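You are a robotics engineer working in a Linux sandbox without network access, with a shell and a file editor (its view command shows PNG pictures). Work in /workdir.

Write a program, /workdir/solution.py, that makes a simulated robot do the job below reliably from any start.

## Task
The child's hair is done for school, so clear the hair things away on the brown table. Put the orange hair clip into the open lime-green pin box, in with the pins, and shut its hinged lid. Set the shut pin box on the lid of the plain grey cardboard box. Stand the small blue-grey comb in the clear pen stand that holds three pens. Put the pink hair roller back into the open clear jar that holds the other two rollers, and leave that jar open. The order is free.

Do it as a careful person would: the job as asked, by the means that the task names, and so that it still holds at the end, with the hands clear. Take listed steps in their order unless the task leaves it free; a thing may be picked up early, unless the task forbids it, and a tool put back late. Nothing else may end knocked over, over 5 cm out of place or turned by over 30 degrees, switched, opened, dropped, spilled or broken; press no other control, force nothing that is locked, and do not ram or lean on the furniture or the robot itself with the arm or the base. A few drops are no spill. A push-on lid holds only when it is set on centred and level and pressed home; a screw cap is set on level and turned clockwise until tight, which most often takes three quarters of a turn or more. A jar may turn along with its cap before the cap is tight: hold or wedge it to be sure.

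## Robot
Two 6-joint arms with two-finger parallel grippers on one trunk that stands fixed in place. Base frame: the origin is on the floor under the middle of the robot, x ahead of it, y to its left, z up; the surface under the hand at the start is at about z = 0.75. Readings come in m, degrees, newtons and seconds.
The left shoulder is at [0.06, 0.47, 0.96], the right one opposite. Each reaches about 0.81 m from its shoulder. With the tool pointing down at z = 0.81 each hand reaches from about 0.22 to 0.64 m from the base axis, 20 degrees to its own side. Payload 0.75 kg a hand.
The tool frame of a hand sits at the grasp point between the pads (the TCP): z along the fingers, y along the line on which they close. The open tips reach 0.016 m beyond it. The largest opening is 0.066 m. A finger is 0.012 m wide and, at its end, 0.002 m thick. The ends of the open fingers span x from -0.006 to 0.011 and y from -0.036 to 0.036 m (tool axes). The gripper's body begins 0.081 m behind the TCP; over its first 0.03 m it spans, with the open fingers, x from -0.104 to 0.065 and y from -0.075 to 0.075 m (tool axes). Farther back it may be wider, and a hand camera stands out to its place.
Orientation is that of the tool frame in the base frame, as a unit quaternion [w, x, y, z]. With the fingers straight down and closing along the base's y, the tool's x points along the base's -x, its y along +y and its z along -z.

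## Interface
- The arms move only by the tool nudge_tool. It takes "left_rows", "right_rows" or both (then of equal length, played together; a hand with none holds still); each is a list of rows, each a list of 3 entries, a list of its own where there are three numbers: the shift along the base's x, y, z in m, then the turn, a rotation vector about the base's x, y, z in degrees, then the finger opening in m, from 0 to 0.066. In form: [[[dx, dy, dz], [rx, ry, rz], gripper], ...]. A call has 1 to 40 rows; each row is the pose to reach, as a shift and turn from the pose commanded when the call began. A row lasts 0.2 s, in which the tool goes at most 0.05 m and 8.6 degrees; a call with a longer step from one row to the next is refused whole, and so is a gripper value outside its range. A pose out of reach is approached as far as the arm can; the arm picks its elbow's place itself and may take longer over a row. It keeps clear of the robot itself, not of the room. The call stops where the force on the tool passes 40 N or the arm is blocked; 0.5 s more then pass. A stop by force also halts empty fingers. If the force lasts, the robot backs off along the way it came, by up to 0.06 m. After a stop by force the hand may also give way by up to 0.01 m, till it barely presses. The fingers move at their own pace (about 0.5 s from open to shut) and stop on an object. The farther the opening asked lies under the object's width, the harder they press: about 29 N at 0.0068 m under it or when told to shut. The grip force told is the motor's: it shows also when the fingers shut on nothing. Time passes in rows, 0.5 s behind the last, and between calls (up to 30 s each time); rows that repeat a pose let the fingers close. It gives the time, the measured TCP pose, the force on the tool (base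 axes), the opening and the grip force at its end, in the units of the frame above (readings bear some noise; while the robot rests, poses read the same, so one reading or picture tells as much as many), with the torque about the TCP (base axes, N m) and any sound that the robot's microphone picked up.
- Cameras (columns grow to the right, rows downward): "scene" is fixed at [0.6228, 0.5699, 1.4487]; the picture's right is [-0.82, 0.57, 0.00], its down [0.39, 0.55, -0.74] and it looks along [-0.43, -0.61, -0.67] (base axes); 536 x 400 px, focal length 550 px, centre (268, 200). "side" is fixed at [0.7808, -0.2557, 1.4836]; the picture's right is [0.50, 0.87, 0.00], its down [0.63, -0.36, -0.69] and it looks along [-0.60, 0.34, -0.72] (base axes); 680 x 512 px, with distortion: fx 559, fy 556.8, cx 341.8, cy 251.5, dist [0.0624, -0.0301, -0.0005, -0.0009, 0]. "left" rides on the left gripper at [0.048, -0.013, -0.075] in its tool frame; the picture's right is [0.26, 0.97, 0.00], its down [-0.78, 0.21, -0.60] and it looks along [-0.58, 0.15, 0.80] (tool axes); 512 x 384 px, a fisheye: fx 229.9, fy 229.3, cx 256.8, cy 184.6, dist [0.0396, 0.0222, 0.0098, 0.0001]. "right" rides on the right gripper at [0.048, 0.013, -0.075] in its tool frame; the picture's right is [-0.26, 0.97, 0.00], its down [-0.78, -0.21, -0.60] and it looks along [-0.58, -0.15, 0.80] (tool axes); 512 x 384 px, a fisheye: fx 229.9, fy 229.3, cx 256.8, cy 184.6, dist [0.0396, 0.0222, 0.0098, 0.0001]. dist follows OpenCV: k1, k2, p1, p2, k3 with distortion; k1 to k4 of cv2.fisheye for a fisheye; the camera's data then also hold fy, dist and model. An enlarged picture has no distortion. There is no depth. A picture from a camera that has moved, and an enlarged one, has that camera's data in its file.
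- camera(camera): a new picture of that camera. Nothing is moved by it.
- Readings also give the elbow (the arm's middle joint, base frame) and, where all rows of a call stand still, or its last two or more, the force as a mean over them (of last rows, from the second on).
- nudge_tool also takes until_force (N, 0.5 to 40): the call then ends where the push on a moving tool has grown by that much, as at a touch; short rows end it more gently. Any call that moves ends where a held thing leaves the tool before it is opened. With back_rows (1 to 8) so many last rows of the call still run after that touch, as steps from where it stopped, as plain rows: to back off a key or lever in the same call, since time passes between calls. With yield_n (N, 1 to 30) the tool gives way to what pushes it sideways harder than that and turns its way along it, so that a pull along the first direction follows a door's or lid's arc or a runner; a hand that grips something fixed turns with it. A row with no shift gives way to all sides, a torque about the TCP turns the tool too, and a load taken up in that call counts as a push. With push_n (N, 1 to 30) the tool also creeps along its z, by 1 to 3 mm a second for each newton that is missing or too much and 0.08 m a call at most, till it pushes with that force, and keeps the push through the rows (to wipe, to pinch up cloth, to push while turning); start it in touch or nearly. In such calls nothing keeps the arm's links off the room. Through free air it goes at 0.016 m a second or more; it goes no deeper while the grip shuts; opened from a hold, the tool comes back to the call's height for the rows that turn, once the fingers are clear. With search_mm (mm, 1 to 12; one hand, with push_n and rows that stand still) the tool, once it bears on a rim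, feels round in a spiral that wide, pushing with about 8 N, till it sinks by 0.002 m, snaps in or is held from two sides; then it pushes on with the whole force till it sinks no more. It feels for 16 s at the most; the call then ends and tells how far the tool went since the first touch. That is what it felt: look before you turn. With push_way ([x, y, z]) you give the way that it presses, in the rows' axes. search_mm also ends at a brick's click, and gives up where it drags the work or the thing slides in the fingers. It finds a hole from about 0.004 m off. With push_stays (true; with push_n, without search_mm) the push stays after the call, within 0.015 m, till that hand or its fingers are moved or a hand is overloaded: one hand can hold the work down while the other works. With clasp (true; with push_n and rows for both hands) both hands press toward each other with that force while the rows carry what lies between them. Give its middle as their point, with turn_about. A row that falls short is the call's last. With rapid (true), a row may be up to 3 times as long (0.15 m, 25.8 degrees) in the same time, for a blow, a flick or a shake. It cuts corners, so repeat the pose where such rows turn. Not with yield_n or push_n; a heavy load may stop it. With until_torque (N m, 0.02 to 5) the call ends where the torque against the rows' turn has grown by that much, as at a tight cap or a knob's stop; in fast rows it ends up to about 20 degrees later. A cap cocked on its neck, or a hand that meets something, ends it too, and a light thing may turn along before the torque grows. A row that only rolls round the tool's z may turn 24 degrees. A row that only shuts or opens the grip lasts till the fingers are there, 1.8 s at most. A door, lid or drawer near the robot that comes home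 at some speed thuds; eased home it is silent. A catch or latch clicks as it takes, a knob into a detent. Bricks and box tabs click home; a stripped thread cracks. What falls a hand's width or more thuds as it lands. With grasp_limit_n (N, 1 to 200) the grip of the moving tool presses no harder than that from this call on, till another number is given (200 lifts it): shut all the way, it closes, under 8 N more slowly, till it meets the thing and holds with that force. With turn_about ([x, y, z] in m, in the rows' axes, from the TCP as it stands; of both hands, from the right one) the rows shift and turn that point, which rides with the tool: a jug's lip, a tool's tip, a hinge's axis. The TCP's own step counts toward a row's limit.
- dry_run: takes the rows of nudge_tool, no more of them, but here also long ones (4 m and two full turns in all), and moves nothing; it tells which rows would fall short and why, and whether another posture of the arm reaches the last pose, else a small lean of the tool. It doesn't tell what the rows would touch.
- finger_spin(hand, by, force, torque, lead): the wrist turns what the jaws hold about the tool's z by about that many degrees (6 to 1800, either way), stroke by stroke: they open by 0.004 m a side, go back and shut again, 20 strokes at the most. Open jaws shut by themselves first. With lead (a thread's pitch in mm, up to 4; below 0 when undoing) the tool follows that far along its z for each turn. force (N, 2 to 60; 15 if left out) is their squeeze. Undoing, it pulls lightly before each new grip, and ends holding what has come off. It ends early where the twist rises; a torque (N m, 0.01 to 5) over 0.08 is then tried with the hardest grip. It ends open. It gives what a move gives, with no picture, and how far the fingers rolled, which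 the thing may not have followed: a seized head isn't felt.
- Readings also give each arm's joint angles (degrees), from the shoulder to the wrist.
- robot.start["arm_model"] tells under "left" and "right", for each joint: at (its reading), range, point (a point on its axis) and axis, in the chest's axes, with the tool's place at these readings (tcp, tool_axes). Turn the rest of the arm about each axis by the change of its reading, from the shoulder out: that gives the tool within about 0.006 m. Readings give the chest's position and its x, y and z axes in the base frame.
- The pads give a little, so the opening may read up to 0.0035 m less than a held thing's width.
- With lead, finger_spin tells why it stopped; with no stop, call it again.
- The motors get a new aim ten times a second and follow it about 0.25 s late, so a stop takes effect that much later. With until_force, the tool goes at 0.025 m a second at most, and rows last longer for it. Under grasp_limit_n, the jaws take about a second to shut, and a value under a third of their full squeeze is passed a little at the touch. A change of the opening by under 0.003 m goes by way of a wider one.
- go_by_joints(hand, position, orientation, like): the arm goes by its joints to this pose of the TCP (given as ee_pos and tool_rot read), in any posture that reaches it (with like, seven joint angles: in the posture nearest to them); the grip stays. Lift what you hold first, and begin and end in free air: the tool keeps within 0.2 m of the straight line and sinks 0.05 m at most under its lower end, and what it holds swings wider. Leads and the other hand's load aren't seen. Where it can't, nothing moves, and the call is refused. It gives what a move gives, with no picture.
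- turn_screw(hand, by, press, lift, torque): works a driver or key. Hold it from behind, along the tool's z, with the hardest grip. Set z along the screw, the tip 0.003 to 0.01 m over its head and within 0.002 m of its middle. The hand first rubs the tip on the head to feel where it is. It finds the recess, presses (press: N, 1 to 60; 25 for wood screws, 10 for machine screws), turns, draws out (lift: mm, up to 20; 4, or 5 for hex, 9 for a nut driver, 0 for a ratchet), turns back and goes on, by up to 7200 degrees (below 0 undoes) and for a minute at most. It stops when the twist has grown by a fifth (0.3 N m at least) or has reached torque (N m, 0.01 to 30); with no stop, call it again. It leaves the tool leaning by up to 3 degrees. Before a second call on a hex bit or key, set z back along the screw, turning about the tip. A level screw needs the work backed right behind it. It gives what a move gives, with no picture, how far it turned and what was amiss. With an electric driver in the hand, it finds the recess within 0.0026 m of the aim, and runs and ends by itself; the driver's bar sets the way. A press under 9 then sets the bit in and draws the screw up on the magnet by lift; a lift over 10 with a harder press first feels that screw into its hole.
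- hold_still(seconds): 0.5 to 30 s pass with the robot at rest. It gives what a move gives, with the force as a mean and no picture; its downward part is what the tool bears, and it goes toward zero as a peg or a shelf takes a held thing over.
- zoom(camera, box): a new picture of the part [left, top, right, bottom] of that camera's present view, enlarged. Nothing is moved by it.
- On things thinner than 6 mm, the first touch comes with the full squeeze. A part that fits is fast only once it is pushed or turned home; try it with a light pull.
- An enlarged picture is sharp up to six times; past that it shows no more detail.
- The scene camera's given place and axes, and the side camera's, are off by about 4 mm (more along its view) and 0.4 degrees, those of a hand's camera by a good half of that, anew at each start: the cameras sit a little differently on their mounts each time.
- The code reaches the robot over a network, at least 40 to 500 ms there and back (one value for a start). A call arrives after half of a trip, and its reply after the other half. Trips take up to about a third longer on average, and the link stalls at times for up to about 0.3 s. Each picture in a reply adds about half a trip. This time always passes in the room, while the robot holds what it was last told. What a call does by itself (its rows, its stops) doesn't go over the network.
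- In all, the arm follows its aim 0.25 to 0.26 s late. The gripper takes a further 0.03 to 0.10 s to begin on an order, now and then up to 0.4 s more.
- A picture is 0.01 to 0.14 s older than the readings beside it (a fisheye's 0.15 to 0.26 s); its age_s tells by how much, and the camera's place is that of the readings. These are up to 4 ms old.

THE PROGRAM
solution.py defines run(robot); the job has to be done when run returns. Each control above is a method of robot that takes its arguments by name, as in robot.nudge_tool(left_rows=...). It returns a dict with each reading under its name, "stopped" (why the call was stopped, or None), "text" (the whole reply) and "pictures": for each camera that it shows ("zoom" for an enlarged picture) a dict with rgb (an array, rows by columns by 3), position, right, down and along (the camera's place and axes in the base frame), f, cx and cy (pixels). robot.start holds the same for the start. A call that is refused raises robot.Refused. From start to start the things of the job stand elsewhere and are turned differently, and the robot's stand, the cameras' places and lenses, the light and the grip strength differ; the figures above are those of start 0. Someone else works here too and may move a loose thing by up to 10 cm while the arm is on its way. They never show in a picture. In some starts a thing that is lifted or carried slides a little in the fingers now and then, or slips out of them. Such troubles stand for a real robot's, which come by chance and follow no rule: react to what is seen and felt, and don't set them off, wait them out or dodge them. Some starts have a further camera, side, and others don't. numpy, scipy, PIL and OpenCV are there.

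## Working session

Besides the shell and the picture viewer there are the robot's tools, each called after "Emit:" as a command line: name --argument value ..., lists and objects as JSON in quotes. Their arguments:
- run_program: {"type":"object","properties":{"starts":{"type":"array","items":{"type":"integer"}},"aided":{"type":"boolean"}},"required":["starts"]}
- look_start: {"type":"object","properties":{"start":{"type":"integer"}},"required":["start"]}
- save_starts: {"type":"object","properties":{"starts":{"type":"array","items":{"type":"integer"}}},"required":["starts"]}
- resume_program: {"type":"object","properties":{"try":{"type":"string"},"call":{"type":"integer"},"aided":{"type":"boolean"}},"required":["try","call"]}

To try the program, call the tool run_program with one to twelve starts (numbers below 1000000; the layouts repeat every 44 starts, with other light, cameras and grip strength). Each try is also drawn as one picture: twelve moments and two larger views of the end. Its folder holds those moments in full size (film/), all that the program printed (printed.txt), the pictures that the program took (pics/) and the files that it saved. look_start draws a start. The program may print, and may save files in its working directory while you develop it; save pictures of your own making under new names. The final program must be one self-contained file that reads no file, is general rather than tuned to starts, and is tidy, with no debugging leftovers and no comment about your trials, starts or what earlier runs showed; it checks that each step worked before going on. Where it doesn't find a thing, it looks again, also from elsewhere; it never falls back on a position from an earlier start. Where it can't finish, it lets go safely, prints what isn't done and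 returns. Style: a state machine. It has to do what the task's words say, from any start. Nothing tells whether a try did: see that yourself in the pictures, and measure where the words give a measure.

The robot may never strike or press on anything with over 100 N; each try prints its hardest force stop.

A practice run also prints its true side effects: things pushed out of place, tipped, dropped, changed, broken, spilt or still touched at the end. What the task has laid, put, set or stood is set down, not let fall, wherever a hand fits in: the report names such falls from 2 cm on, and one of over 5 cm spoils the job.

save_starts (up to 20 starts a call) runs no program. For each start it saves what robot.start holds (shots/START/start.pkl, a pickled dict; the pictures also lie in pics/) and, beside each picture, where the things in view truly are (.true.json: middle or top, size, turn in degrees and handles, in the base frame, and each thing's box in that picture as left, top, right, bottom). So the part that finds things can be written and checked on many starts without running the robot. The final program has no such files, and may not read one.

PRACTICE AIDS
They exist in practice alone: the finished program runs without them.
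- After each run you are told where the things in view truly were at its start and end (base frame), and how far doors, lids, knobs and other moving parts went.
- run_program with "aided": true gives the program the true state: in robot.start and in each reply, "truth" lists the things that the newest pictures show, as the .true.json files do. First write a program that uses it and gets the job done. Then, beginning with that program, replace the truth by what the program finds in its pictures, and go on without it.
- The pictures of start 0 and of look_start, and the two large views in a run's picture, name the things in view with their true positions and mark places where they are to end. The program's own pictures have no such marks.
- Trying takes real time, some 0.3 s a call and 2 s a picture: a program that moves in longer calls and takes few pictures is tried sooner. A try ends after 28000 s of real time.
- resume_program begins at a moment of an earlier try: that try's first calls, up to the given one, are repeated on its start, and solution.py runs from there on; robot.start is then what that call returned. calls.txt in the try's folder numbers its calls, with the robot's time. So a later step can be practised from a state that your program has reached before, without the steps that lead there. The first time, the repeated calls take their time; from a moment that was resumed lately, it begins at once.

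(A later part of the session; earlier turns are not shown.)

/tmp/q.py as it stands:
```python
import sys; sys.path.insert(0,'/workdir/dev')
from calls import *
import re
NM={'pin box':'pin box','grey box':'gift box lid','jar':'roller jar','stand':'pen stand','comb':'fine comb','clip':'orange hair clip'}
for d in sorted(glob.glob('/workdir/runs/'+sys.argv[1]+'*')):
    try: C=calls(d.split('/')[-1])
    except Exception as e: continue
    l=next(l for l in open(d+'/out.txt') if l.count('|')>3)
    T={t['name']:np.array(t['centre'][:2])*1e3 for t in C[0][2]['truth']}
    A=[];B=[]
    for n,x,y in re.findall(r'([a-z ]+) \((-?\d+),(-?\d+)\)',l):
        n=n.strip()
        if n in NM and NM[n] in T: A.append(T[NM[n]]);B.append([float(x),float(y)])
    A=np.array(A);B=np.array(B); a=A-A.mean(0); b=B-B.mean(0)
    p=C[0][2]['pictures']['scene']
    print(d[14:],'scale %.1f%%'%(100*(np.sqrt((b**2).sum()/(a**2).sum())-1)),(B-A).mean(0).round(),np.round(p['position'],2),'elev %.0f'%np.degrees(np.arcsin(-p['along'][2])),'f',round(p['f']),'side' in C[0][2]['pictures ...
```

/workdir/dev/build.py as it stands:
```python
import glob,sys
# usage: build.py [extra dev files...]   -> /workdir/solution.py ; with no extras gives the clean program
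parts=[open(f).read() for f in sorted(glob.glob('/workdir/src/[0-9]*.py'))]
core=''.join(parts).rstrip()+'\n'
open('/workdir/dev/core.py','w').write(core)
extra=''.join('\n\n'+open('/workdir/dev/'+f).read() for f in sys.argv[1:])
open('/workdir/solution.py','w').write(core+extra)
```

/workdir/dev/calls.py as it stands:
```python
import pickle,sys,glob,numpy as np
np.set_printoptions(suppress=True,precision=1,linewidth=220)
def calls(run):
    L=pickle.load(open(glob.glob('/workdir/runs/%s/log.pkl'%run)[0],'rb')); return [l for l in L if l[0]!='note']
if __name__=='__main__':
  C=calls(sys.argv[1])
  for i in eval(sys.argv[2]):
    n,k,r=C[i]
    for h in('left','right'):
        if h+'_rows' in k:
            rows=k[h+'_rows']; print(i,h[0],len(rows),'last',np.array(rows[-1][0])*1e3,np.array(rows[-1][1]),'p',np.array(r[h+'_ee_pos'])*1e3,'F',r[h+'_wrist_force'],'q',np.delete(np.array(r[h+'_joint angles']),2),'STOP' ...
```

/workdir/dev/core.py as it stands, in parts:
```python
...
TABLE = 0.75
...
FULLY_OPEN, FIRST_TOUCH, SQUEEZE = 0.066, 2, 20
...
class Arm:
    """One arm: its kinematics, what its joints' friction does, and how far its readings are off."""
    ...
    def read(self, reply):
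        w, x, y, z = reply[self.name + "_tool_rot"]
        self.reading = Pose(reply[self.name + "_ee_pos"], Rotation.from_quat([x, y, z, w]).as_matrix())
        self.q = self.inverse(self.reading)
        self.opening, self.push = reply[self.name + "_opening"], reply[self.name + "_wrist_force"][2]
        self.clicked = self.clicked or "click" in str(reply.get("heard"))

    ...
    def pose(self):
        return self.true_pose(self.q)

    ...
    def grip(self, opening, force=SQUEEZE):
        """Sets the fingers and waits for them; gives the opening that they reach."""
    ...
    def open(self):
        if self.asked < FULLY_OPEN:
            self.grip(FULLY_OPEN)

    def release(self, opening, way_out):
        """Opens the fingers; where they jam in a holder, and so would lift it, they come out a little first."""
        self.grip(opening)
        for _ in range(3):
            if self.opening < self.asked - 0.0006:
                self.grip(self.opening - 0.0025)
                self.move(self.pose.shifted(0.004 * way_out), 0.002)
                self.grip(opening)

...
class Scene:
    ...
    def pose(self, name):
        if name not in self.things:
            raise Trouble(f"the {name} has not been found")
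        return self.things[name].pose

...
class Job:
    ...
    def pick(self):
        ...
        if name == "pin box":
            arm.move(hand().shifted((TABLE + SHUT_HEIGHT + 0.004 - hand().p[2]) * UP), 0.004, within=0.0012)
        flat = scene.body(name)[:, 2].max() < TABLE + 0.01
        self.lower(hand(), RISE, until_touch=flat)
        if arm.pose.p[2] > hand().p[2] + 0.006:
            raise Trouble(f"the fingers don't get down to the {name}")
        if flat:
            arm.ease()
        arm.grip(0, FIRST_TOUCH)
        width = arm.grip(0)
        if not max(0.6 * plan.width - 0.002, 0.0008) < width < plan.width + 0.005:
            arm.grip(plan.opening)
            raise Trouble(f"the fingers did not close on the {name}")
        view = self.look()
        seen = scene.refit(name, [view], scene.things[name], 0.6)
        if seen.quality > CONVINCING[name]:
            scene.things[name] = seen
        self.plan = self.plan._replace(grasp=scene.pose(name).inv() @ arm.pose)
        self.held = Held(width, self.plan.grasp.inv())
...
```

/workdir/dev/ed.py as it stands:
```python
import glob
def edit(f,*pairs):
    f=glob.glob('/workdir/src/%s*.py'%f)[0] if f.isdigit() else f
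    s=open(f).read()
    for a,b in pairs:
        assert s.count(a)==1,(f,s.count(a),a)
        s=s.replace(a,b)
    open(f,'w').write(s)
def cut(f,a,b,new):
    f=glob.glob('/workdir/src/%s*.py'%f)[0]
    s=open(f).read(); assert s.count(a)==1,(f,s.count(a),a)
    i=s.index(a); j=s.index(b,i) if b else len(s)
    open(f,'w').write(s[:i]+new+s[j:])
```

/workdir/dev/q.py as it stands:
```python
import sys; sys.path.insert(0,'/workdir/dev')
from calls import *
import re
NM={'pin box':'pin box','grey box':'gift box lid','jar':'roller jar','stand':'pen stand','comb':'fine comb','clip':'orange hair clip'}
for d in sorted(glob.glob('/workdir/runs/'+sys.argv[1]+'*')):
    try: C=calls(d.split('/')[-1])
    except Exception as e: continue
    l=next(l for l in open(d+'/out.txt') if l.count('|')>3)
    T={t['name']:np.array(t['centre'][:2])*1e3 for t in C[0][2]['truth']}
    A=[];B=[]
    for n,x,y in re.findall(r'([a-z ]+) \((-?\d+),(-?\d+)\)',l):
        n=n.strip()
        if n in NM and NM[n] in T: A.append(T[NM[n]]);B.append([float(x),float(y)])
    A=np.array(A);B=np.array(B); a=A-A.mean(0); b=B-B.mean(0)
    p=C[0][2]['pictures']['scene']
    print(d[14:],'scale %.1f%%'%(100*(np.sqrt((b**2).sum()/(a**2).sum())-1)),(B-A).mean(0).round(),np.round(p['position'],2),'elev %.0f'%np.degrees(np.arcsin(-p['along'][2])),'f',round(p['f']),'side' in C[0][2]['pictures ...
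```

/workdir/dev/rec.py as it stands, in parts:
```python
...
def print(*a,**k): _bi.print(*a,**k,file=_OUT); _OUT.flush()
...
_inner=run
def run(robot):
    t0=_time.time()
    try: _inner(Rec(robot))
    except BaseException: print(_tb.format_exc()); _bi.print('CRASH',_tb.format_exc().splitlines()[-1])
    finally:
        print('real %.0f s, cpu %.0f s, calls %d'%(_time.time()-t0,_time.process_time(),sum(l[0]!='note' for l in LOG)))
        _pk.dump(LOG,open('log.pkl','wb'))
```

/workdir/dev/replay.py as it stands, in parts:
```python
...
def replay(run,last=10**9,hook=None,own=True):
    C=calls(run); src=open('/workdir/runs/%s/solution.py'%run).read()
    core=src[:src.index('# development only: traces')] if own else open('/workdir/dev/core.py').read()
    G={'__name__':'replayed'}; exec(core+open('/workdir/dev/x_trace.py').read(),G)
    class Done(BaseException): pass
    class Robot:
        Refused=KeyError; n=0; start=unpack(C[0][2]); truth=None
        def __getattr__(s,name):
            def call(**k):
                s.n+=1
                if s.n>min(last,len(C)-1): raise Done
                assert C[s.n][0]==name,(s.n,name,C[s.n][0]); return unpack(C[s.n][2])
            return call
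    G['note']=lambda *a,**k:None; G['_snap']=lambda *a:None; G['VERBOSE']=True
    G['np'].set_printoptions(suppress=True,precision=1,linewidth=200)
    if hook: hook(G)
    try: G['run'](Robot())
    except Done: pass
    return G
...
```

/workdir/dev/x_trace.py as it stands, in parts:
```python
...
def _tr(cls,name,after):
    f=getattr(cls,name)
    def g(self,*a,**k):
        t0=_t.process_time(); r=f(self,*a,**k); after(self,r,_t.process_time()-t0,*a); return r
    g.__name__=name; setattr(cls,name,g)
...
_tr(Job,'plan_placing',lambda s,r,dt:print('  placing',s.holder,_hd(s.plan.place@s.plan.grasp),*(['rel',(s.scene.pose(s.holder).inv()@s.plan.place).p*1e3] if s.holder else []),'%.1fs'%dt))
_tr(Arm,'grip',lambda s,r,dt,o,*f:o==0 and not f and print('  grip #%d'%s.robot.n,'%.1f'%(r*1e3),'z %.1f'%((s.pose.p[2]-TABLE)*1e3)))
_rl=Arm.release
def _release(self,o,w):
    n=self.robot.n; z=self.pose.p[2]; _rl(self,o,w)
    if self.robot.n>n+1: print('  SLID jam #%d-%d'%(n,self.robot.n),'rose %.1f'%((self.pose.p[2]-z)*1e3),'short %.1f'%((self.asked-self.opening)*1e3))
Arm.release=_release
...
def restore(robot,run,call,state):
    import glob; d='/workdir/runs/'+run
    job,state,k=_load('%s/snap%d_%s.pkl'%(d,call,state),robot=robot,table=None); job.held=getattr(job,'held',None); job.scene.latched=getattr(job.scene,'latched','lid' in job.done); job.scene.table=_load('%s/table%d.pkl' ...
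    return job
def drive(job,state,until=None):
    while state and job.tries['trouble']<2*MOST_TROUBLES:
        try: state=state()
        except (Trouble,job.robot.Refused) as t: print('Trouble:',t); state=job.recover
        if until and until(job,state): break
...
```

```bash
cd /workdir/dev; python3 - <<'E'
from ed import *
edit('30',
("""        self.opening, self.push = reply[self.name + "_opening"], reply[self.name + "_wrist_force"][2]
""","""        self.opening, self.squeeze = reply[self.name + "_opening"], reply[self.name + "_grip_force"]
        self.push = reply[self.name + "_wrist_force"][2]
"""),
("""    def release(self, opening, way_out):
""","""    def take(self):
        \"\"\"Closes gently and then firmly, anew if the squeeze falls short; gives the opening that the fingers reach.\"\"\"
        opening = self.asked
        for again in range(3):
            if again:
                self.grip(opening)
            for force in (FIRST_TOUCH, SQUEEZE, SQUEEZE):
                self.grip(0, force)
                if force == SQUEEZE and self.squeeze > 0.68 * SQUEEZE:
                    return self.opening
        return self.opening

    def release(self, opening, way_out):
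"""))
edit('80',("""        arm.grip(0, FIRST_TOUCH)
        width = arm.grip(0)
""","""        width = arm.take()
"""))
open('x_res.py','w').write('''
def run(robot):
    job=restore(robot,'046_start108',138,'pick')
    for a in job.arms: a.squeeze=0
    drive(job,job.pick,lambda j,s:s==j.choose)
    print([(t['name'],t['centre'],t['tilt']) for t in robot.truth if t['name']=='hair pin'])
STOP_AT=3
''')
s=open('x_trace.py').read()
s=s.replace("'%.1f'%(r*1e3),'z %.1f'%((s.pose.p[2]-TABLE)*1e3)))","'%.1f'%(r*1e3),'z %.1f'%((s.pose.p[2]-TABLE)*1e3)))\n_tk=Arm.take\ndef _take(self):\n    n=self.robot.n; r=_tk(self); print('  grip #%d'%self.robot.n,'%.1f'%(r*1e3),'z %.1f'%((self.pose.p[2]-TABLE)*1e3),self.squeeze,'SLID regrip' if self.robot.n>n+3 else ''); return r\nArm.take=_take")
open('x_trace.py','w').write(s)
E
python3 build.py x_trace.py x_res.py rec.py
```

```text
(no output)
```

Emit:
resume_program --try "046_start108" --call 138 --aided true

```text
start 108: the program ran to its end; ended at 343 s after 46 calls; force stops 0; side effects: none; picture: runs/049_start108/film.png
truly, at the start (base frame, m): orange hair clip middle [0.659, -0.223, 0.751], turned -172.0 degrees; pin box middle [0.537, -0.033, 0.76], turned 121.0 degrees; pin box lid middle [0.503, -0.053, 0.799], turned to 101.1 degrees (shut 0.0, open 115.0); gift box lid middle [0.601, 0.092, 0.811], turned -45.0 degrees; fine comb middle [0.284, 0.001, 0.751], turned -45.0 degrees; pen stand middle [0.382, 0.141, 0.788], turned -45.0 degrees; hair roller middle [0.457, -0.088, 0.78], turned 52.0 degrees; roller jar middle [0.46, 0.035, 0.794], turned -45.0 degrees; pen middle [0.373, 0.141, 0.812], turned -42.0 degrees; pen middle [0.381, 0.157, 0.808], turned -44.0 degrees; pen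 middle [0.396, 0.118, 0.811], turned -46.0 degrees; hair roller middle [0.445, 0.04, 0.784], turned -100.0 degrees; hair roller middle [0.471, 0.046, 0.784], turned -100.0 degrees; charging plug middle [0.445, 0.225, 0.753], turned -174.0 degrees; folded notice middle [0.304, 0.366, 0.765], its own corners [[0.27, 0.282, 0.75], [0.295, 0.284, 0.807], [0.279, 0.443, 0.807], [0.253, 0.441, 0.75]], 53% lying open; phone middle [0.419, 0.352, 0.754], turned -174.0 degrees
truly, at the end (base frame, m): orange hair clip middle [0.659, -0.223, 0.751], turned -172.0 degrees; pin box middle [0.42, -0.078, 0.76], turned 150.0 degrees; pin box lid middle [0.4, -0.114, 0.799], turned to 104.4 degrees (shut 0.0, open 115.0); gift box lid middle [0.601, 0.092, 0.811], turned -45.0 degrees; fine comb middle [0.378, 0.124, 0.801], turned -44.0 degrees; pen stand middle [0.382, 0.141, 0.788], turned -45.0 degrees; hair roller middle [0.464, 0.023, 0.784], turned 66.0 degrees; roller jar middle [0.46, 0.035, 0.794], turned -45.0 degrees; hair pin middle [0.42, -0.078, 0.755], turned 151.0 degrees; hair pin middle [0.414, -0.09, 0.755], turned 156.0 degrees; hair pin middle [0.427, -0.066, 0.755], turned 146.0 degrees; hair roller middle [0.445, 0.04, 0.784], turned -99.0 degrees; hair roller middle [0.471, 0.046, 0.784], turned -99.0 degrees; pen middle [0.397, 0.118, 0.812], turned -46.0 degrees; pen middle [0.373, 0.141, 0.813], turned -41.0 degrees; pen middle [0.381, 0.157, 0.808], turned -44.0 degrees
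truly, parts that move: pin box lid turns from 0 (shut) to 115 (open) degrees: 101.1 at the start, 101.1 to 104.4 on the way, 104.4 at the end; right wardrobe door turns from 0 (shut) to 88 (open) degrees: 0 at the start, 0 to 0 on the way, 0 at the end; orange hair clip jaw turns from 0 (shut) to 26 (open) degrees: -0 at the start, -0 to -0 on the way, -0 at the end; card wallet flap turns from 0 (shut) to 170 (open) degrees: -0 at the start, -0 to -0 on the way, -0 at the end
```

```bash
cd /workdir; cat runs/049*/out.txt | cut -c1-170; cd dev; python3 - <<'E'
from calls import *
C=calls('049_start108'); print([(i,r.get('right_opening'),r.get('right_grip_force')) for i,(n,k,r) in enumerate(C) if 'right_opening' in r][8:])
E
```

```text
== pick pin box call 138
  follow pin box #141  [-0.5  0.3] 0.5° q0.45 lid 100.8
  follow pin box #145  [0.2 0.4] 0.2° q0.41 lid 101.4
  lowered #149 err [0.8 0.1 1.3] 0.4°
  grip #160 2.4 z 13.8 9.6 SLID regrip
== deliver pin box call 162
  hold #163  2.4 q 0.41 0.37 0.42 [0.  0.6 8.9] -0.2°
  placing None (449,-87,14) tilt 19 az 58 cam dn 3.1s
  hold #166 SLID 2.4 q 0.24 0.35 0.21 [-0.3  0.1  0.8] -3.5°
  placing None (449,-88,15) tilt 15 az 59 cam dn 3.1s
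  hold #168  2.4 q 0.42 0.36 0.23 [-0.1  0.2  0.2] 0.2°
  touch #174 True z 13.6 F 9.7
  lowered #174 err [ 1.3  0.9 -1.4] 0.5°
== verify pin box call 178
  follow pin box #184  [-0.7  0.4] -0.3° q0.47 lid 105.4
[('hair pin', [0.42, -0.078, 0.755], 0), ('hair pin', [0.414, -0.09, 0.755], 0), ('hair pin', [0.427, -0.066, 0.755], 0)]
real 55 s, cpu 11 s, calls 47
[(10, 0.0183, 0.1), (11, 0.0183, 0.0), (12, 0.0027, 10.0), (13, 0.0027, 10.3), (14, 0.0027, 10.7), (15, 0.0182, 0.0), (16, 0.0025, 9.8), (17, 0.0025, 9.7), (18, 0.0025, 9.7), (19, 0.0186, 0.0), (20, 0.0024, 9.6), (21, 0.0024, 10.1), (22, 0.0024, 9.6), (24, 0.0024, 9.1), (26, 0.0024, 9.1), (27, 0.0024, 8.7), (29, 0.0024, 9.3), (31, 0.0024, 9.1), (32, 0.0024, 9.6), (33, 0.0024, 9.7), (34, 0.0024, 9.3), (35, 0.0024, 9.2), (36, 0.0024, 9.8), (37, 0.0024, 9.7), (38, 0.0122, 0.0), (39, 0.0122, 0.1), (40, 0.0122, 0.1), (41, 0.0122, 0.0), (42, 0.0658, 0.0), (44, 0.0658, 0.0), (45, 0.0658, 0.0)]
```

```bash
cd /workdir/dev; python3 - <<'E'
from ed import *
cut('30','    def take(self):','    def release(','''    def take(self):
        """Closes gently and then firmly, waiting longer if the squeeze is slow to come; gives the opening."""
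        self.grip(0, FIRST_TOUCH)
        self.grip(0)
        return self.opening if self.squeeze > 0.7 * SQUEEZE else self.grip(0)

''')
s=open('x_trace.py').read()
i=s.index("_tr(Arm,'grip'"); j=s.index("\n",i)
s=s[:i]+s[j+1:]
open('x_trace.py','w').write(s)
E
python3 build.py x_trace.py rec.py; python3 -c "import core"; grep -n "def take" -A7 ../src/30_arm.py; cat ../src/50_sight.py | head -5 >/dev/null
```

```text
299:    def take(self):
300-        """Closes gently and then firmly, waiting longer if the squeeze is slow to come; gives the opening."""
301-        self.grip(0, FIRST_TOUCH)
302-        self.grip(0)
303-        return self.opening if self.squeeze > 0.7 * SQUEEZE else self.grip(0)
304-
305-    def release(self, opening, way_out):
306-        """Opens the fingers; where they jam in a holder, and so would lift it, they come out a little first."""
```

Emit:
run_program --starts '[126,127,128,129,130,131,66,67]' --aided true

```text
start 126: the program ran to its end; ended at 452 s after 235 calls; force stops 0; side effects: none; picture: runs/050_start126/film.png
truly, at the start (base frame, m): orange hair clip middle [0.521, -0.022, 0.751], turned 138.0 degrees; pin box middle [0.515, -0.131, 0.76], turned 111.0 degrees; pin box lid middle [0.478, -0.145, 0.799], turned to 101.1 degrees (shut 0.0, open 115.0); gift box lid middle [0.601, 0.163, 0.811], turned -45.0 degrees; fine comb middle [0.284, 0.071, 0.751], turned -45.0 degrees; pen stand middle [0.382, 0.212, 0.788], turned -45.0 degrees; hair roller middle [0.375, 0.0, 0.78], turned 121.0 degrees; roller jar middle [0.46, 0.106, 0.794], turned -45.0 degrees; pen middle [0.373, 0.211, 0.812], turned -42.0 degrees; hair pin middle [0.503, -0.136, 0.755], turned 116.0 degrees; pen middle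 [0.396, 0.188, 0.811], turned -46.0 degrees; hair pin middle [0.516, -0.131, 0.755], turned 111.0 degrees; pen middle [0.381, 0.228, 0.808], turned -44.0 degrees; hair pin middle [0.529, -0.126, 0.755], turned 106.0 degrees; hair roller middle [0.445, 0.11, 0.784], turned -100.0 degrees; orange hair clip jaw middle [0.519, -0.02, 0.758], turned to -0.0 degrees (shut 0.0, open 26.0)
truly, at the end (base frame, m): orange hair clip middle [0.6, 0.162, 0.82], turned 152.0 degrees; pin box middle [0.601, 0.164, 0.823], turned -165.0 degrees; pin box lid middle [0.601, 0.164, 0.837], turned to -0.0 degrees (shut 0.0, open 115.0); gift box lid middle [0.601, 0.163, 0.811], turned -45.0 degrees; fine comb middle [0.374, 0.197, 0.801], turned -44.0 degrees; pen stand middle [0.382, 0.212, 0.788], turned -45.0 degrees; hair roller middle [0.464, 0.093, 0.784], turned 135.0 degrees; roller jar middle [0.46, 0.106, 0.794], turned -45.0 degrees; folded notice middle [0.304, 0.436, 0.765], its own corners [[0.27, 0.352, 0.75], [0.295, 0.355, 0.807], [0.279, 0.514, 0.807], [0.253, 0.511, 0.75]], 53% lying open; phone middle [0.419, 0.423, 0.754], turned -174.0 degrees; pen middle [0.381, 0.227, 0.808], turned -45.0 degrees; pen middle [0.373, 0.212, 0.813], turned -42.0 degrees; charging plug middle [0.445, 0.296, 0.753], turned -174.0 degrees; pen middle [0.395, 0.188, 0.811], turned -46.0 degrees
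truly, parts that move: pin box lid turns from 0 (shut) to 115 (open) degrees: 101.1 at the start, 0 to 101.4 on the way, -0 at the end; orange hair clip jaw turns from 0 (shut) to 26 (open) degrees: -0 at the start, -0 to -0 on the way, -0 at the end; radio tuning knob turns from 0 (shut) to 270 (open) degrees: 0 at the start, 0 to 0 on the way, 0 at the end

start 127: the program ran to its end; ended at 544 s after 270 calls; force stops 0; side effects: none; picture: runs/050_start127/film.png
truly, at the start (base frame, m): orange hair clip middle [0.485, -0.165, 0.751], turned -173.0 degrees; pin box middle [0.549, -0.066, 0.76], turned 28.0 degrees; pin box lid middle [0.53, -0.031, 0.799], turned to 101.1 degrees (shut 0.0, open 115.0); gift box lid middle [0.601, 0.092, 0.811], turned -45.0 degrees; fine comb middle [0.284, 0.001, 0.751], turned -45.0 degrees; pen stand middle [0.382, 0.141, 0.788], turned -45.0 degrees; hair roller middle [0.517, -0.144, 0.78], turned 124.0 degrees; roller jar middle [0.46, 0.035, 0.794], turned -45.0 degrees; pen middle [0.373, 0.141, 0.812], turned -42.0 degrees; pen middle [0.396, 0.118, 0.811], turned -46.0 degrees; pen middle [0.381, 0.157, 0.808], turned -44.0 degrees; hair roller middle [0.445, 0.04, 0.784], turned -100.0 degrees; hair roller middle [0.471, 0.046, 0.784], turned -100.0 degrees; orange hair clip jaw middle [0.482, -0.166, 0.758], turned to -0.0 degrees (shut 0.0, open 26.0); charging plug middle [0.445, 0.225, 0.753], turned -174.0 degrees; hair pin middle [0.555, -0.079, 0.755], turned 23.0 degrees
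truly, at the end (base frame, m): orange hair clip middle [0.605, 0.089, 0.82], turned 163.0 degrees; pin box middle [0.604, 0.089, 0.823], turned 0.0 degrees; pin box lid middle [0.604, 0.089, 0.837], turned to -0.0 degrees (shut 0.0, open 115.0); gift box lid middle [0.601, 0.092, 0.811], turned -45.0 degrees; fine comb middle [0.379, 0.124, 0.806], turned -44.0 degrees; pen stand middle [0.382, 0.141, 0.788], turned -45.0 degrees; hair roller middle [0.46, 0.022, 0.784], turned 138.0 degrees; roller jar middle [0.458, 0.034, 0.794], turned -46.0 degrees; folded notice middle [0.304, 0.366, 0.765], its own corners [[0.27, 0.282, 0.75], [0.295, 0.284, 0.807], [0.279, 0.443, 0.807], [0.253, 0.441, 0.75]], 53% lying open; phone middle [0.419, 0.352, 0.754], turned -174.0 degrees; pen middle [0.381, 0.157, 0.808], turned -44.0 degrees; charging plug middle [0.445, 0.225, 0.753], turned -174.0 degrees; pen middle [0.373, 0.141, 0.813], turned -41.0 degrees; pen middle [0.396, 0.118, 0.812], turned -46.0 degrees; right wardrobe door middle [-0.001, 0.811, 1.019], turned to 0.0 degrees (shut 0.0, open 88.0)
truly, parts that move: pin box lid turns from 0 (shut) to 115 (open) degrees: 101.1 at the start, -0 to 101.1 on the way, -0 at the end; orange hair clip jaw turns from 0 (shut) to 26 (open) degrees: -0 at the start, -0 to -0 on the way, -0 at the end; right wardrobe door turns from 0 (shut) to 88 (open) degrees: 0 at the start, 0 to 0 on the way, 0 at the end; card wallet flap turns from 0 (shut) to 170 (open) degrees: -0 at the start, -0 to -0 on the way, -0 at the end

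start 128: the program ran to its end; ended at 391 s after 202 calls; force stops 0; side effects: none; picture: runs/050_start128/film.png
truly, at the start (base frame, m): orange hair clip middle [0.233, -0.163, 0.751], turned 56.0 degrees; pin box middle [0.409, -0.003, 0.76], turned -138.0 degrees; pin box lid middle [0.436, -0.033, 0.799], turned to 101.1 degrees (shut 0.0, open 115.0); gift box lid middle [0.54, 0.04, 0.811], turned -90.0 degrees; fine comb middle [0.251, 0.2, 0.751], turned -90.0 degrees; pen stand middle [0.42, 0.23, 0.788], turned -90.0 degrees; hair roller middle [0.211, -0.023, 0.78], turned -59.0 degrees; roller jar middle [0.4, 0.1, 0.794], turned -90.0 degrees; pen middle [0.413, 0.236, 0.812], turned -87.0 degrees; pen middle [0.413, 0.203, 0.811], turned -91.0 degrees; pen middle [0.43, 0.242, 0.808], turned -89.0 degrees; orange hair clip jaw middle [0.234, -0.161, 0.758], turned to -0.0 degrees (shut 0.0, open 26.0); hair roller middle [0.392, 0.114, 0.784], turned -145.0 degrees; hair roller middle [0.415, 0.1, 0.784], turned -145.0 degrees; hair pin middle [0.418, -0.013, 0.755], turned -133.0 degrees; hair pin middle [0.409, -0.003, 0.755], turned -138.0 degrees
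truly, at the end (base frame, m): orange hair clip middle [0.539, 0.044, 0.82], turned 166.0 degrees; pin box middle [0.542, 0.043, 0.823], turned -150.0 degrees; pin box lid middle [0.542, 0.043, 0.837], turned to -0.0 degrees (shut 0.0, open 115.0); gift box lid middle [0.54, 0.04, 0.811], turned -90.0 degrees; fine comb middle [0.405, 0.226, 0.801], turned -88.0 degrees; pen stand middle [0.42, 0.23, 0.788], turned -90.0 degrees; hair roller middle [0.39, 0.091, 0.784], turned -14.0 degrees; roller jar middle [0.4, 0.1, 0.794], turned -90.0 degrees; pen middle [0.414, 0.236, 0.813], turned -86.0 degrees; pen middle [0.43, 0.242, 0.808], turned -89.0 degrees; folded notice middle [0.523, 0.444, 0.765], its own corners [[0.44, 0.408, 0.75], [0.46, 0.392, 0.807], [0.561, 0.516, 0.807], [0.541, 0.533, 0.75]], 53% lying open; pen middle [0.413, 0.203, 0.811], turned -90.0 degrees; hair piece middle [0.51, -0.325, 0.753], its own corners [[0.491, -0.185, 0.753], [0.471, -0.425, 0.753], [0.543, -0.465, 0.753], [0.529, -0.185, 0.753]], 100% lying open; hairbrush middle [0.598, -0.358, 0.77], turned -90.0 degrees; charging plug middle [0.524, 0.245, 0.753], turned 141.0 degrees; phone middle [0.596, 0.353, 0.754], turned 141.0 degrees
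truly, parts that move: pin box lid turns from 0 (shut) to 115 (open) degrees: 101.1 at the start, 0 to 101.1 on the way, -0 at the end; orange hair clip jaw turns from 0 (shut) to 26 (open) degrees: -0 at the start, -0 to -0 on the way, -0 at the end; section clip jaw turns from 0 (shut) to 26 (open) degrees: -0 at the start, -0 to -0 on the way, -0 at the end

start 129: the program ran to its end; ended at 551 s after 283 calls; force stops 0; side effects: none; picture: runs/050_start129/film.png
truly, at the start (base frame, m): orange hair clip middle [0.556, -0.218, 0.751], turned -1.0 degrees; pin box middle [0.453, -0.087, 0.76], turned -116.0 degrees; pin box lid middle [0.489, -0.104, 0.799], turned to 101.1 degrees (shut 0.0, open 115.0); gift box lid middle [0.566, 0.127, 0.811], turned -45.0 degrees; fine comb middle [0.248, 0.036, 0.751], turned -45.0 degrees; pen stand middle [0.346, 0.177, 0.788], turned -45.0 degrees; hair roller middle [0.354, -0.048, 0.78], turned -49.0 degrees; roller jar middle [0.424, 0.071, 0.794], turned -45.0 degrees; pen middle [0.337, 0.176, 0.812], turned -42.0 degrees; pen middle [0.36, 0.153, 0.811], turned -46.0 degrees; hair pin middle [0.44, -0.08, 0.755], turned -121.0 degrees; hair pin middle [0.452, -0.086, 0.755], turned -116.0 degrees; hair pin middle [0.465, -0.092, 0.755], turned -111.0 degrees; pen middle [0.345, 0.192, 0.808], turned -44.0 degrees; orange hair clip jaw middle [0.559, -0.219, 0.758], turned to -0.0 degrees (shut 0.0, open 26.0); hair roller middle [0.409, 0.075, 0.784], turned -100.0 degrees
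truly, at the end (base frame, m): orange hair clip middle [0.57, 0.13, 0.82], turned 146.0 degrees; pin box middle [0.568, 0.128, 0.823], turned 15.0 degrees; pin box lid middle [0.568, 0.128, 0.837], turned to -0.0 degrees (shut 0.0, open 115.0); gift box lid middle [0.566, 0.127, 0.811], turned -45.0 degrees; fine comb middle [0.341, 0.159, 0.802], turned 0.0 degrees; pen stand middle [0.344, 0.174, 0.788], turned -45.0 degrees; hair roller middle [0.427, 0.057, 0.784], turned -34.0 degrees; roller jar middle [0.424, 0.071, 0.794], turned -45.0 degrees; folded notice middle [0.269, 0.401, 0.765], its own corners [[0.234, 0.317, 0.75], [0.26, 0.32, 0.807], [0.244, 0.479, 0.807], [0.218, 0.476, 0.75]], 53% lying open; phone middle [0.384, 0.388, 0.754], turned -174.0 degrees; pen middle [0.343, 0.19, 0.808], turned -45.0 degrees; charging plug middle [0.409, 0.261, 0.753], turned -174.0 degrees; pen middle [0.335, 0.174, 0.812], turned -41.0 degrees; pen middle [0.358, 0.15, 0.811], turned -46.0 degrees; trinket box lid middle [0.692, 0.5, 0.904], turned to -0.0 degrees (shut 0.0, open 105.0); trinket box middle [0.693, 0.5, 0.877], turned 9.0 degrees
truly, parts that move: pin box lid turns from 0 (shut) to 115 (open) degrees: 101.1 at the start, 0 to 101.1 on the way, -0 at the end; orange hair clip jaw turns from 0 (shut) to 26 (open) degrees: -0 at the start, -0 to -0 on the way, -0 at the end; radio tuning knob turns from 0 (shut) to 270 (open) degrees: 0 at the start, 0 to 0 on the way, 0 at the end; trinket box lid turns from 0 (shut) to 105 (open) degrees: -0 at the start, -0 to -0 on the way, -0 at the end; card wallet flap turns from 0 (shut) to 170 (open) degrees: -0 at the start, -0 to -0 on the way, -0 at the end

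start 130: the program ran to its end; ended at 420 s after 199 calls; force stops 0; side effects: none; picture: runs/050_start130/film.png
truly, at the start (base frame, m): orange hair clip middle [0.258, -0.165, 0.751], turned 51.0 degrees; pin box middle [0.425, -0.042, 0.76], turned 172.0 degrees; pin box lid middle [0.42, -0.081, 0.799], turned to 101.1 degrees (shut 0.0, open 115.0); gift box lid middle [0.54, 0.04, 0.811], turned -90.0 degrees; fine comb middle [0.251, 0.2, 0.751], turned -90.0 degrees; pen stand middle [0.42, 0.23, 0.788], turned -90.0 degrees; hair roller middle [0.227, -0.06, 0.78], turned -101.0 degrees; roller jar middle [0.4, 0.1, 0.794], turned -90.0 degrees; pen middle [0.413, 0.203, 0.811], turned -91.0 degrees; pen middle [0.413, 0.236, 0.812], turned -87.0 degrees; hair roller middle [0.392, 0.113, 0.784], turned -145.0 degrees; orange hair clip jaw middle [0.26, -0.163, 0.758], turned to -0.0 degrees (shut 0.0, open 26.0); pen middle [0.43, 0.242, 0.808], turned -89.0 degrees; hair roller middle [0.416, 0.1, 0.784], turned -145.0 degrees; hair pin middle [0.423, -0.055, 0.755], turned 177.0 degrees; hair pin middle [0.425, -0.041, 0.755], turned 172.0 degrees
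truly, at the end (base frame, m): orange hair clip middle [0.544, 0.037, 0.82], turned 148.0 degrees; pin box middle [0.543, 0.036, 0.823], turned -180.0 degrees; pin box lid middle [0.543, 0.036, 0.837], turned to -0.0 degrees (shut 0.0, open 115.0); gift box lid middle [0.54, 0.04, 0.811], turned -90.0 degrees; fine comb middle [0.405, 0.225, 0.801], turned -89.0 degrees; pen stand middle [0.42, 0.23, 0.788], turned -90.0 degrees; hair roller middle [0.393, 0.089, 0.784], turned -71.0 degrees; roller jar middle [0.399, 0.101, 0.794], turned -90.0 degrees; pen middle [0.414, 0.236, 0.813], turned -86.0 degrees; pen middle [0.43, 0.242, 0.808], turned -89.0 degrees; folded notice middle [0.524, 0.443, 0.765], its own corners [[0.44, 0.408, 0.75], [0.46, 0.392, 0.807], [0.561, 0.516, 0.807], [0.541, 0.533, 0.75]], 53% lying open; pen middle [0.414, 0.203, 0.812], turned -91.0 degrees; hair piece middle [0.51, -0.325, 0.753], its own corners [[0.491, -0.185, 0.753], [0.471, -0.425, 0.753], [0.543, -0.465, 0.753], [0.529, -0.185, 0.753]], 100% lying open; hairbrush middle [0.598, -0.358, 0.77], turned -90.0 degrees; charging plug middle [0.524, 0.245, 0.753], turned 141.0 degrees; phone middle [0.596, 0.352, 0.754], turned 141.0 degrees
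truly, parts that move: pin box lid turns from 0 (shut) to 115 (open) degrees: 101.1 at the start, -0 to 101.1 on the way, -0 at the end; orange hair clip jaw turns from 0 (shut) to 26 (open) degrees: -0 at the start, -0 to -0 on the way, -0 at the end; section clip jaw turns from 0 (shut) to 26 (open) degrees: -0 at the start, -0 to -0 on the way, -0 at the end

start 131: the program ran to its end; ended at 467 s after 232 calls; force stops 0; side effects: none; picture: runs/050_start131/film.png
truly, at the start (base frame, m): orange hair clip middle [0.539, -0.093, 0.751], turned -124.0 degrees; pin box middle [0.652, -0.12, 0.76], turned 33.0 degrees; pin box lid middle [0.63, -0.087, 0.799], turned to 101.1 degrees (shut 0.0, open 115.0); gift box lid middle [0.601, 0.092, 0.811], turned -45.0 degrees; fine comb middle [0.284, 0.001, 0.751], turned -45.0 degrees; pen stand middle [0.382, 0.141, 0.788], turned -45.0 degrees; hair roller middle [0.481, -0.064, 0.78], turned -140.0 degrees; roller jar middle [0.46, 0.035, 0.794], turned -45.0 degrees; pen middle [0.373, 0.141, 0.812], turned -42.0 degrees; pen middle [0.396, 0.118, 0.811], turned -46.0 degrees; pen middle [0.381, 0.157, 0.808], turned -44.0 degrees; hair roller middle [0.445, 0.04, 0.784], turned -100.0 degrees; hair roller middle [0.471, 0.046, 0.784], turned -100.0 degrees; charging plug middle [0.445, 0.225, 0.753], turned -174.0 degrees; folded notice middle [0.304, 0.366, 0.765], its own corners [[0.27, 0.282, 0.75], [0.295, 0.284, 0.807], [0.279, 0.443, 0.807], [0.253, 0.441, 0.75]], 53% lying open; gift box middle [0.601, 0.092, 0.779], turned -45.0 degrees
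truly, at the end (base frame, m): orange hair clip middle [0.605, 0.089, 0.82], turned -164.0 degrees; pin box middle [0.605, 0.09, 0.823], turned -16.0 degrees; pin box lid middle [0.604, 0.089, 0.837], turned to -0.0 degrees (shut 0.0, open 115.0); gift box lid middle [0.601, 0.092, 0.811], turned -45.0 degrees; fine comb middle [0.378, 0.124, 0.805], turned -44.0 degrees; pen stand middle [0.382, 0.141, 0.788], turned -45.0 degrees; hair roller middle [0.465, 0.021, 0.784], turned -170.0 degrees; roller jar middle [0.46, 0.035, 0.794], turned -45.0 degrees; folded notice middle [0.304, 0.366, 0.765], its own corners [[0.27, 0.282, 0.75], [0.295, 0.284, 0.807], [0.279, 0.443, 0.807], [0.253, 0.441, 0.75]], 53% lying open; phone middle [0.419, 0.352, 0.754], turned -174.0 degrees; pen middle [0.381, 0.157, 0.808], turned -44.0 degrees; charging plug middle [0.445, 0.225, 0.753], turned -174.0 degrees; pen middle [0.373, 0.141, 0.813], turned -41.0 degrees; pen middle [0.396, 0.118, 0.812], turned -46.0 degrees; right wardrobe door middle [-0.001, 0.811, 1.019], turned to 0.0 degrees (shut 0.0, open 88.0)
truly, parts that move: pin box lid turns from 0 (shut) to 115 (open) degrees: 101.1 at the start, 0 to 101.1 on the way, -0 at the end; orange hair clip jaw turns from 0 (shut) to 26 (open) degrees: -0 at the start, -0 to -0 on the way, -0 at the end; right wardrobe door turns from 0 (shut) to 88 (open) degrees: 0 at the start, 0 to 0 on the way, 0 at the end; card wallet flap turns from 0 (shut) to 170 (open) degrees: -0 at the start, -0 to -0 on the way, -0 at the end

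start 66: the program ran to its end; ended at 557 s after 271 calls; force stops 0; side effects: hair pin tipped; hair pin tipped; picture: runs/050_start66/film.png
truly, at the start (base frame, m): orange hair clip middle [0.233, -0.108, 0.751], turned 90.0 degrees; pin box middle [0.375, -0.13, 0.76], turned -155.0 degrees; pin box lid middle [0.392, -0.165, 0.799], turned to 101.1 degrees (shut 0.0, open 115.0); gift box lid middle [0.54, 0.04, 0.811], turned -90.0 degrees; fine comb middle [0.251, 0.2, 0.751], turned -90.0 degrees; pen stand middle [0.42, 0.23, 0.788], turned -90.0 degrees; hair roller middle [0.257, -0.018, 0.78], turned 84.0 degrees; roller jar middle [0.4, 0.1, 0.794], turned -90.0 degrees; hair roller middle [0.392, 0.114, 0.784], turned -145.0 degrees; pen middle [0.413, 0.203, 0.811], turned -91.0 degrees; hair roller middle [0.415, 0.1, 0.784], turned -145.0 degrees; pen middle [0.413, 0.236, 0.812], turned -87.0 degrees; pen middle [0.43, 0.242, 0.808], turned -89.0 degrees; hair pin middle [0.369, -0.116, 0.755], turned -160.0 degrees; hair pin middle [0.375, -0.129, 0.755], turned -155.0 degrees; hair pin middle [0.381, -0.142, 0.755], turned -150.0 degrees
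truly, at the end (base frame, m): orange hair clip middle [0.546, 0.039, 0.818], turned -168.0 degrees; pin box middle [0.543, 0.043, 0.823], turned -165.0 degrees; pin box lid middle [0.543, 0.043, 0.837], turned to -0.0 degrees (shut 0.0, open 115.0); gift box lid middle [0.541, 0.04, 0.811], turned -90.0 degrees; fine comb middle [0.405, 0.221, 0.802], turned -89.0 degrees; pen stand middle [0.42, 0.23, 0.788], turned -90.0 degrees; hair roller middle [0.393, 0.089, 0.784], turned 84.0 degrees; roller jar middle [0.399, 0.1, 0.794], turned -90.0 degrees; pen middle [0.414, 0.236, 0.813], turned -86.0 degrees; pen middle [0.43, 0.242, 0.808], turned -89.0 degrees; folded notice middle [0.523, 0.444, 0.765], its own corners [[0.44, 0.408, 0.75], [0.46, 0.392, 0.807], [0.561, 0.516, 0.807], [0.541, 0.533, 0.75]], 53% lying open; pen middle [0.414, 0.203, 0.812], turned -91.0 degrees; hair piece middle [0.51, -0.325, 0.753], its own corners [[0.491, -0.185, 0.753], [0.471, -0.425, 0.753], [0.543, -0.465, 0.753], [0.529, -0.185, 0.753]], 100% lying open; hairbrush middle [0.598, -0.358, 0.77], turned -90.0 degrees; charging plug middle [0.524, 0.245, 0.753], turned 141.0 degrees; phone middle [0.596, 0.353, 0.754], turned 141.0 degrees
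truly, parts that move: pin box lid turns from 0 (shut) to 115 (open) degrees: 101.1 at the start, 0 to 101.1 on the way, -0 at the end; orange hair clip jaw turns from 0 (shut) to 26 (open) degrees: -0 at the start, -0 to -0 on the way, -0 at the end; section clip jaw turns from 0 (shut) to 26 (open) degrees: -0 at the start, -0 to -0 on the way, -0 at the end

start 67: the program ran to its end; ended at 610 s after 317 calls; force stops 0; side effects: none; picture: runs/050_start67/film.png
truly, at the start (base frame, m): orange hair clip middle [0.3, -0.037, 0.751], turned 48.0 degrees; pin box middle [0.465, -0.047, 0.76], turned -115.0 degrees; pin box lid middle [0.5, -0.064, 0.799], turned to 101.1 degrees (shut 0.0, open 115.0); gift box lid middle [0.59, 0.19, 0.811], turned -90.0 degrees; fine comb middle [0.301, 0.35, 0.751], turned -90.0 degrees; pen stand middle [0.47, 0.38, 0.788], turned -90.0 degrees; hair roller middle [0.329, 0.125, 0.78], turned 103.0 degrees; roller jar middle [0.45, 0.25, 0.794], turned -90.0 degrees; orange hair clip jaw middle [0.302, -0.035, 0.758], turned to -0.0 degrees (shut 0.0, open 26.0); hair roller middle [0.443, 0.263, 0.784], turned -145.0 degrees; hair roller middle [0.466, 0.25, 0.784], turned -145.0 degrees; hair pin middle [0.451, -0.041, 0.755], turned -120.0 degrees; hair pin middle [0.464, -0.047, 0.755], turned -115.0 degrees; pen middle [0.463, 0.353, 0.811], turned -91.0 degrees; hair pin middle [0.477, -0.053, 0.755], turned -110.0 degrees; pen middle [0.463, 0.386, 0.812], turned -87.0 degrees
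truly, at the end (base frame, m): orange hair clip middle [0.593, 0.176, 0.82], turned 31.0 degrees; pin box middle [0.592, 0.187, 0.823], turned -90.0 degrees; pin box lid middle [0.592, 0.187, 0.837], turned to -0.0 degrees (shut 0.0, open 115.0); gift box lid middle [0.59, 0.189, 0.811], turned -90.0 degrees; fine comb middle [0.455, 0.369, 0.801], turned -89.0 degrees; pen stand middle [0.47, 0.38, 0.788], turned -90.0 degrees; hair roller middle [0.448, 0.238, 0.784], turned 146.0 degrees; roller jar middle [0.453, 0.25, 0.794], turned -90.0 degrees; pen middle [0.464, 0.386, 0.813], turned -84.0 degrees; pen middle [0.464, 0.353, 0.812], turned -90.0 degrees; pen middle [0.48, 0.392, 0.808], turned -89.0 degrees; hair roller middle [0.443, 0.263, 0.784], turned -145.0 degrees; hair roller middle [0.467, 0.25, 0.784], turned -144.0 degrees; charging plug middle [0.574, 0.395, 0.753], turned 141.0 degrees; folded notice middle [0.574, 0.593, 0.765], its own corners [[0.49, 0.558, 0.75], [0.51, 0.542, 0.807], [0.611, 0.666, 0.807], [0.591, 0.683, 0.75]], 53% lying open; hair pin middle [0.572, 0.191, 0.818], turned -94.0 degrees
truly, parts that move: pin box lid turns from 0 (shut) to 115 (open) degrees: 101.1 at the start, -0 to 101.1 on the way, -0 at the end; orange hair clip jaw turns from 0 (shut) to 26 (open) degrees: -0 at the start, -0 to -0 on the way, -0 at the end; section clip jaw turns from 0 (shut) to 26 (open) degrees: -0 at the start, -0 to -0 on the way, -0 at the end
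```

```bash
cd /workdir/dev; python3 rep.py 50; python3 q.py 050
```

```text
##### 050_start126
  roller>jar l5.2 | comb>stand l2.8
      hold #82 SLID 27.9 q 0.15 0.48 0.47 [-4.6 -0.1 3.8] 4.6°
  pin box> r5.4
      hold #120 SLID 2.1 q 0.22 0.27 0.36 [-0.4 -0.2 0.6] -0.8°
      lowered #129 err [ 2.7 2.6 -1.4] 0.9°
  clip>pin l6.9 | pin box>lid r0.4 | pin box>grey l4.7
      real 388 s, cpu 60 s, calls 236 looks 12F 77F 203 210F 212
##### 050_start127
  roller> r8.6 | roller>jar l5.3 | comb>stand l2.8 | clip>pin r3.8 | pin box>lid r6.4 | pin box> r8.9
      lowered #219 err [ 2.4 2.8 -1. ] 0.8°
  pin box>grey l5.0
      real 463 s, cpu 59 s, calls 271 looks 12F 116F 243 245
##### 050_start128
  roller>jar l5.6 | comb>stand l3.3
      SLID jam #90-94 rose 7.5 short 0.2
  clip>pin r4.2
      >> #107-108 orange hair clip [ 17. -57. 0.] yaw 56.0 62.0 tilt 0
      >> #108-109 orange hair clip [ 4. -16. 0.] yaw 62.0 65.0 tilt 0
      follow clip #110 [ 20.9 -73.5] 7.9° q0.59
  clip>pin r3.4
      hold #132 SLID 11.3 q 0.49 0.59 0.67 [ 0.8 0.6 -4.5] 15.3°
  pin box>lid r0.4
      follow pin box #165 [-2.4 3.5] -0.2° q0.51 lid -0.9
  pin box>grey r6.4
      real 335 s, cpu 48 s, calls 203 looks 69 77F 79 179 181F
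##### 050_start129
  roller>jar l5.2 | comb>stand l3.3
      Trouble: the left arm finds no clear way
      Trouble: the left arm finds no clear way
  comb>stand r5.0
      hold #133 SLID 28.3 q 0.30 0.52 0.49 [-2. -0.4 3.2] 7.5°
  clip>pin r3.0 | pin box>lid r0.8
      follow pin box #205 [-4.3 2.3] 0.2° q0.52 lid 0.6
  pin box> r8.8 | pin box>grey l4.7
      real 476 s, cpu 63 s, calls 284 looks 80 82
##### 050_start130
  roller>jar l5.6 | comb>stand l3.4 | clip>pin r3.3 | pin box>lid r0.4 | pin box>grey l4.5
      lowered #189 err [ 3.1 -2.4 -0.6] 1.2°
      real 358 s, cpu 59 s, calls 200 looks 68F 76F
##### 050_start131
  roller>jar l8.4
      lowered #35 err [-2. 1.6 -3.6] 0.8°
  comb>stand l2.8 | clip>pin r5.1 | pin box>lid r1.3 | pin box> r10.6 | pin box>grey l4.7
      real 396 s, cpu 53 s, calls 233 looks 79 173F 204F 206
##### 050_start66
  roller>jar l5.3 | comb>stand l3.5
      hold #82 SLID 28.0 q 0.35 0.46 0.41 [-0.8 0.2 5.1] 0.2°
  clip>pin r6.8 | pin box>lid r0.4 | pin box>grey r7.5
      Trouble: the pin box has slipped
      !! stopped 174 stopped in row 1 (right hand): the held thing left the tool; the commanded e126
      follow pin box #195 [-7. -2.5] -0.0° q0.47 lid 0.0
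      pin box (370,-133) -153° q0.47 | grey box (539,38) -0° q0.49 | jar (400,99) 0° q0.54 | stand (421,228) -0° q0.45
  pin box>grey r7.7
      !! stopped 211 stopped in row 12 (right hand): the held thing left the tool; the commanded e100
      Trouble: the right arm stopped: stopped in row 12 (right hand): the held thing left the tool; the commanded pose is now the measured one
      follow pin box #232 [37.1 27.6] -5.6° q0.48 lid 0.0
      pin box (411,-106) -157° q0.48 | grey box (539,38) -0° q0.48 | jar (400,99) 0° q0.54 | stand (421,228) 0° q0.44
  pin box>grey r5.2
      real 450 s, cpu 60 s, calls 272 looks 67 76F 78
##### 050_start67
  roller>jar l5.7 | comb>stand l4.9 | clip>pin r3.1
      >> #104-105 orange hair clip [20. 23. 0.] yaw 48.0 48.0 tilt 0
      >> #105-106 orange hair clip [24. 27. 0.] yaw 48.0 48.0 tilt 0
      follow clip #107 [44.1 51. ] -0.2° q0.69
  clip>pin r3.1 | pin box>lid r0.9
      follow pin box #161 [-3.3 2.3] 0.3° q0.54 lid 0.3
  pin box> r8.0
      !! stopped 181 stopped in row 6 (right hand): the held thing left the tool; the commanded e69
      Trouble: the right arm stopped: stopped in row 6 (right hand): the held thing left the tool; the commanded pose is now the measured one
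      pin box (461,-46) -115° q0.43 | grey box (590,191) 0° q0.46 | jar (453,251) 0° q0.53 | stand (470,381) -0° q0.43
  pin box> r8.0 | pin box>grey l4.4
      !! stopped 259 stopped in row 10 (left hand): the held thing left the tool; the commanded e64
      Trouble: the left arm stopped: stopped in row 10 (left hand): the held thing left the tool; the commanded pose is now the measured one
      follow pin box #280 [ 2.8 29.3] 2.0° q0.48 lid 0.0
      pin box (424,9) -89° q0.48 | grey box (590,192) 0° q0.46 | jar (453,251) 0° q0.49 | stand (469,381) 1° q0.37
  pin box>grey l4.4
      real 488 s, cpu 67 s, calls 318 looks 76
050_start126 scale 0.4% [-3.  2.] [0.9 0.6 1.4] elev 36 f 512 True
050_start127 scale 0.2% [-4. -2.] [0.8 0.4 1.5] elev 47 f 500 True
050_start128 scale -0.3% [2. 1.] [0.8 0.5 1.5] elev 42 f 544 True
050_start129 scale -0.2% [-2.  0.] [0.5 0.6 1.6] elev 50 f 550 True
050_start130 scale -0.3% [-2.  0.] [0.7 0.3 1.6] elev 52 f 493 True
050_start131 scale 0.0% [-2. -2.] [0.7 0.6 1.4] elev 37 f 550 True
050_start66 scale -0.2% [ 0. -2.] [ 0.4 -0.6  1.3] elev 32 f 462 True
050_start67 scale -0.0% [0. 1.] [ 0.9 -0.1  1.5] elev 46 f 498 True
```

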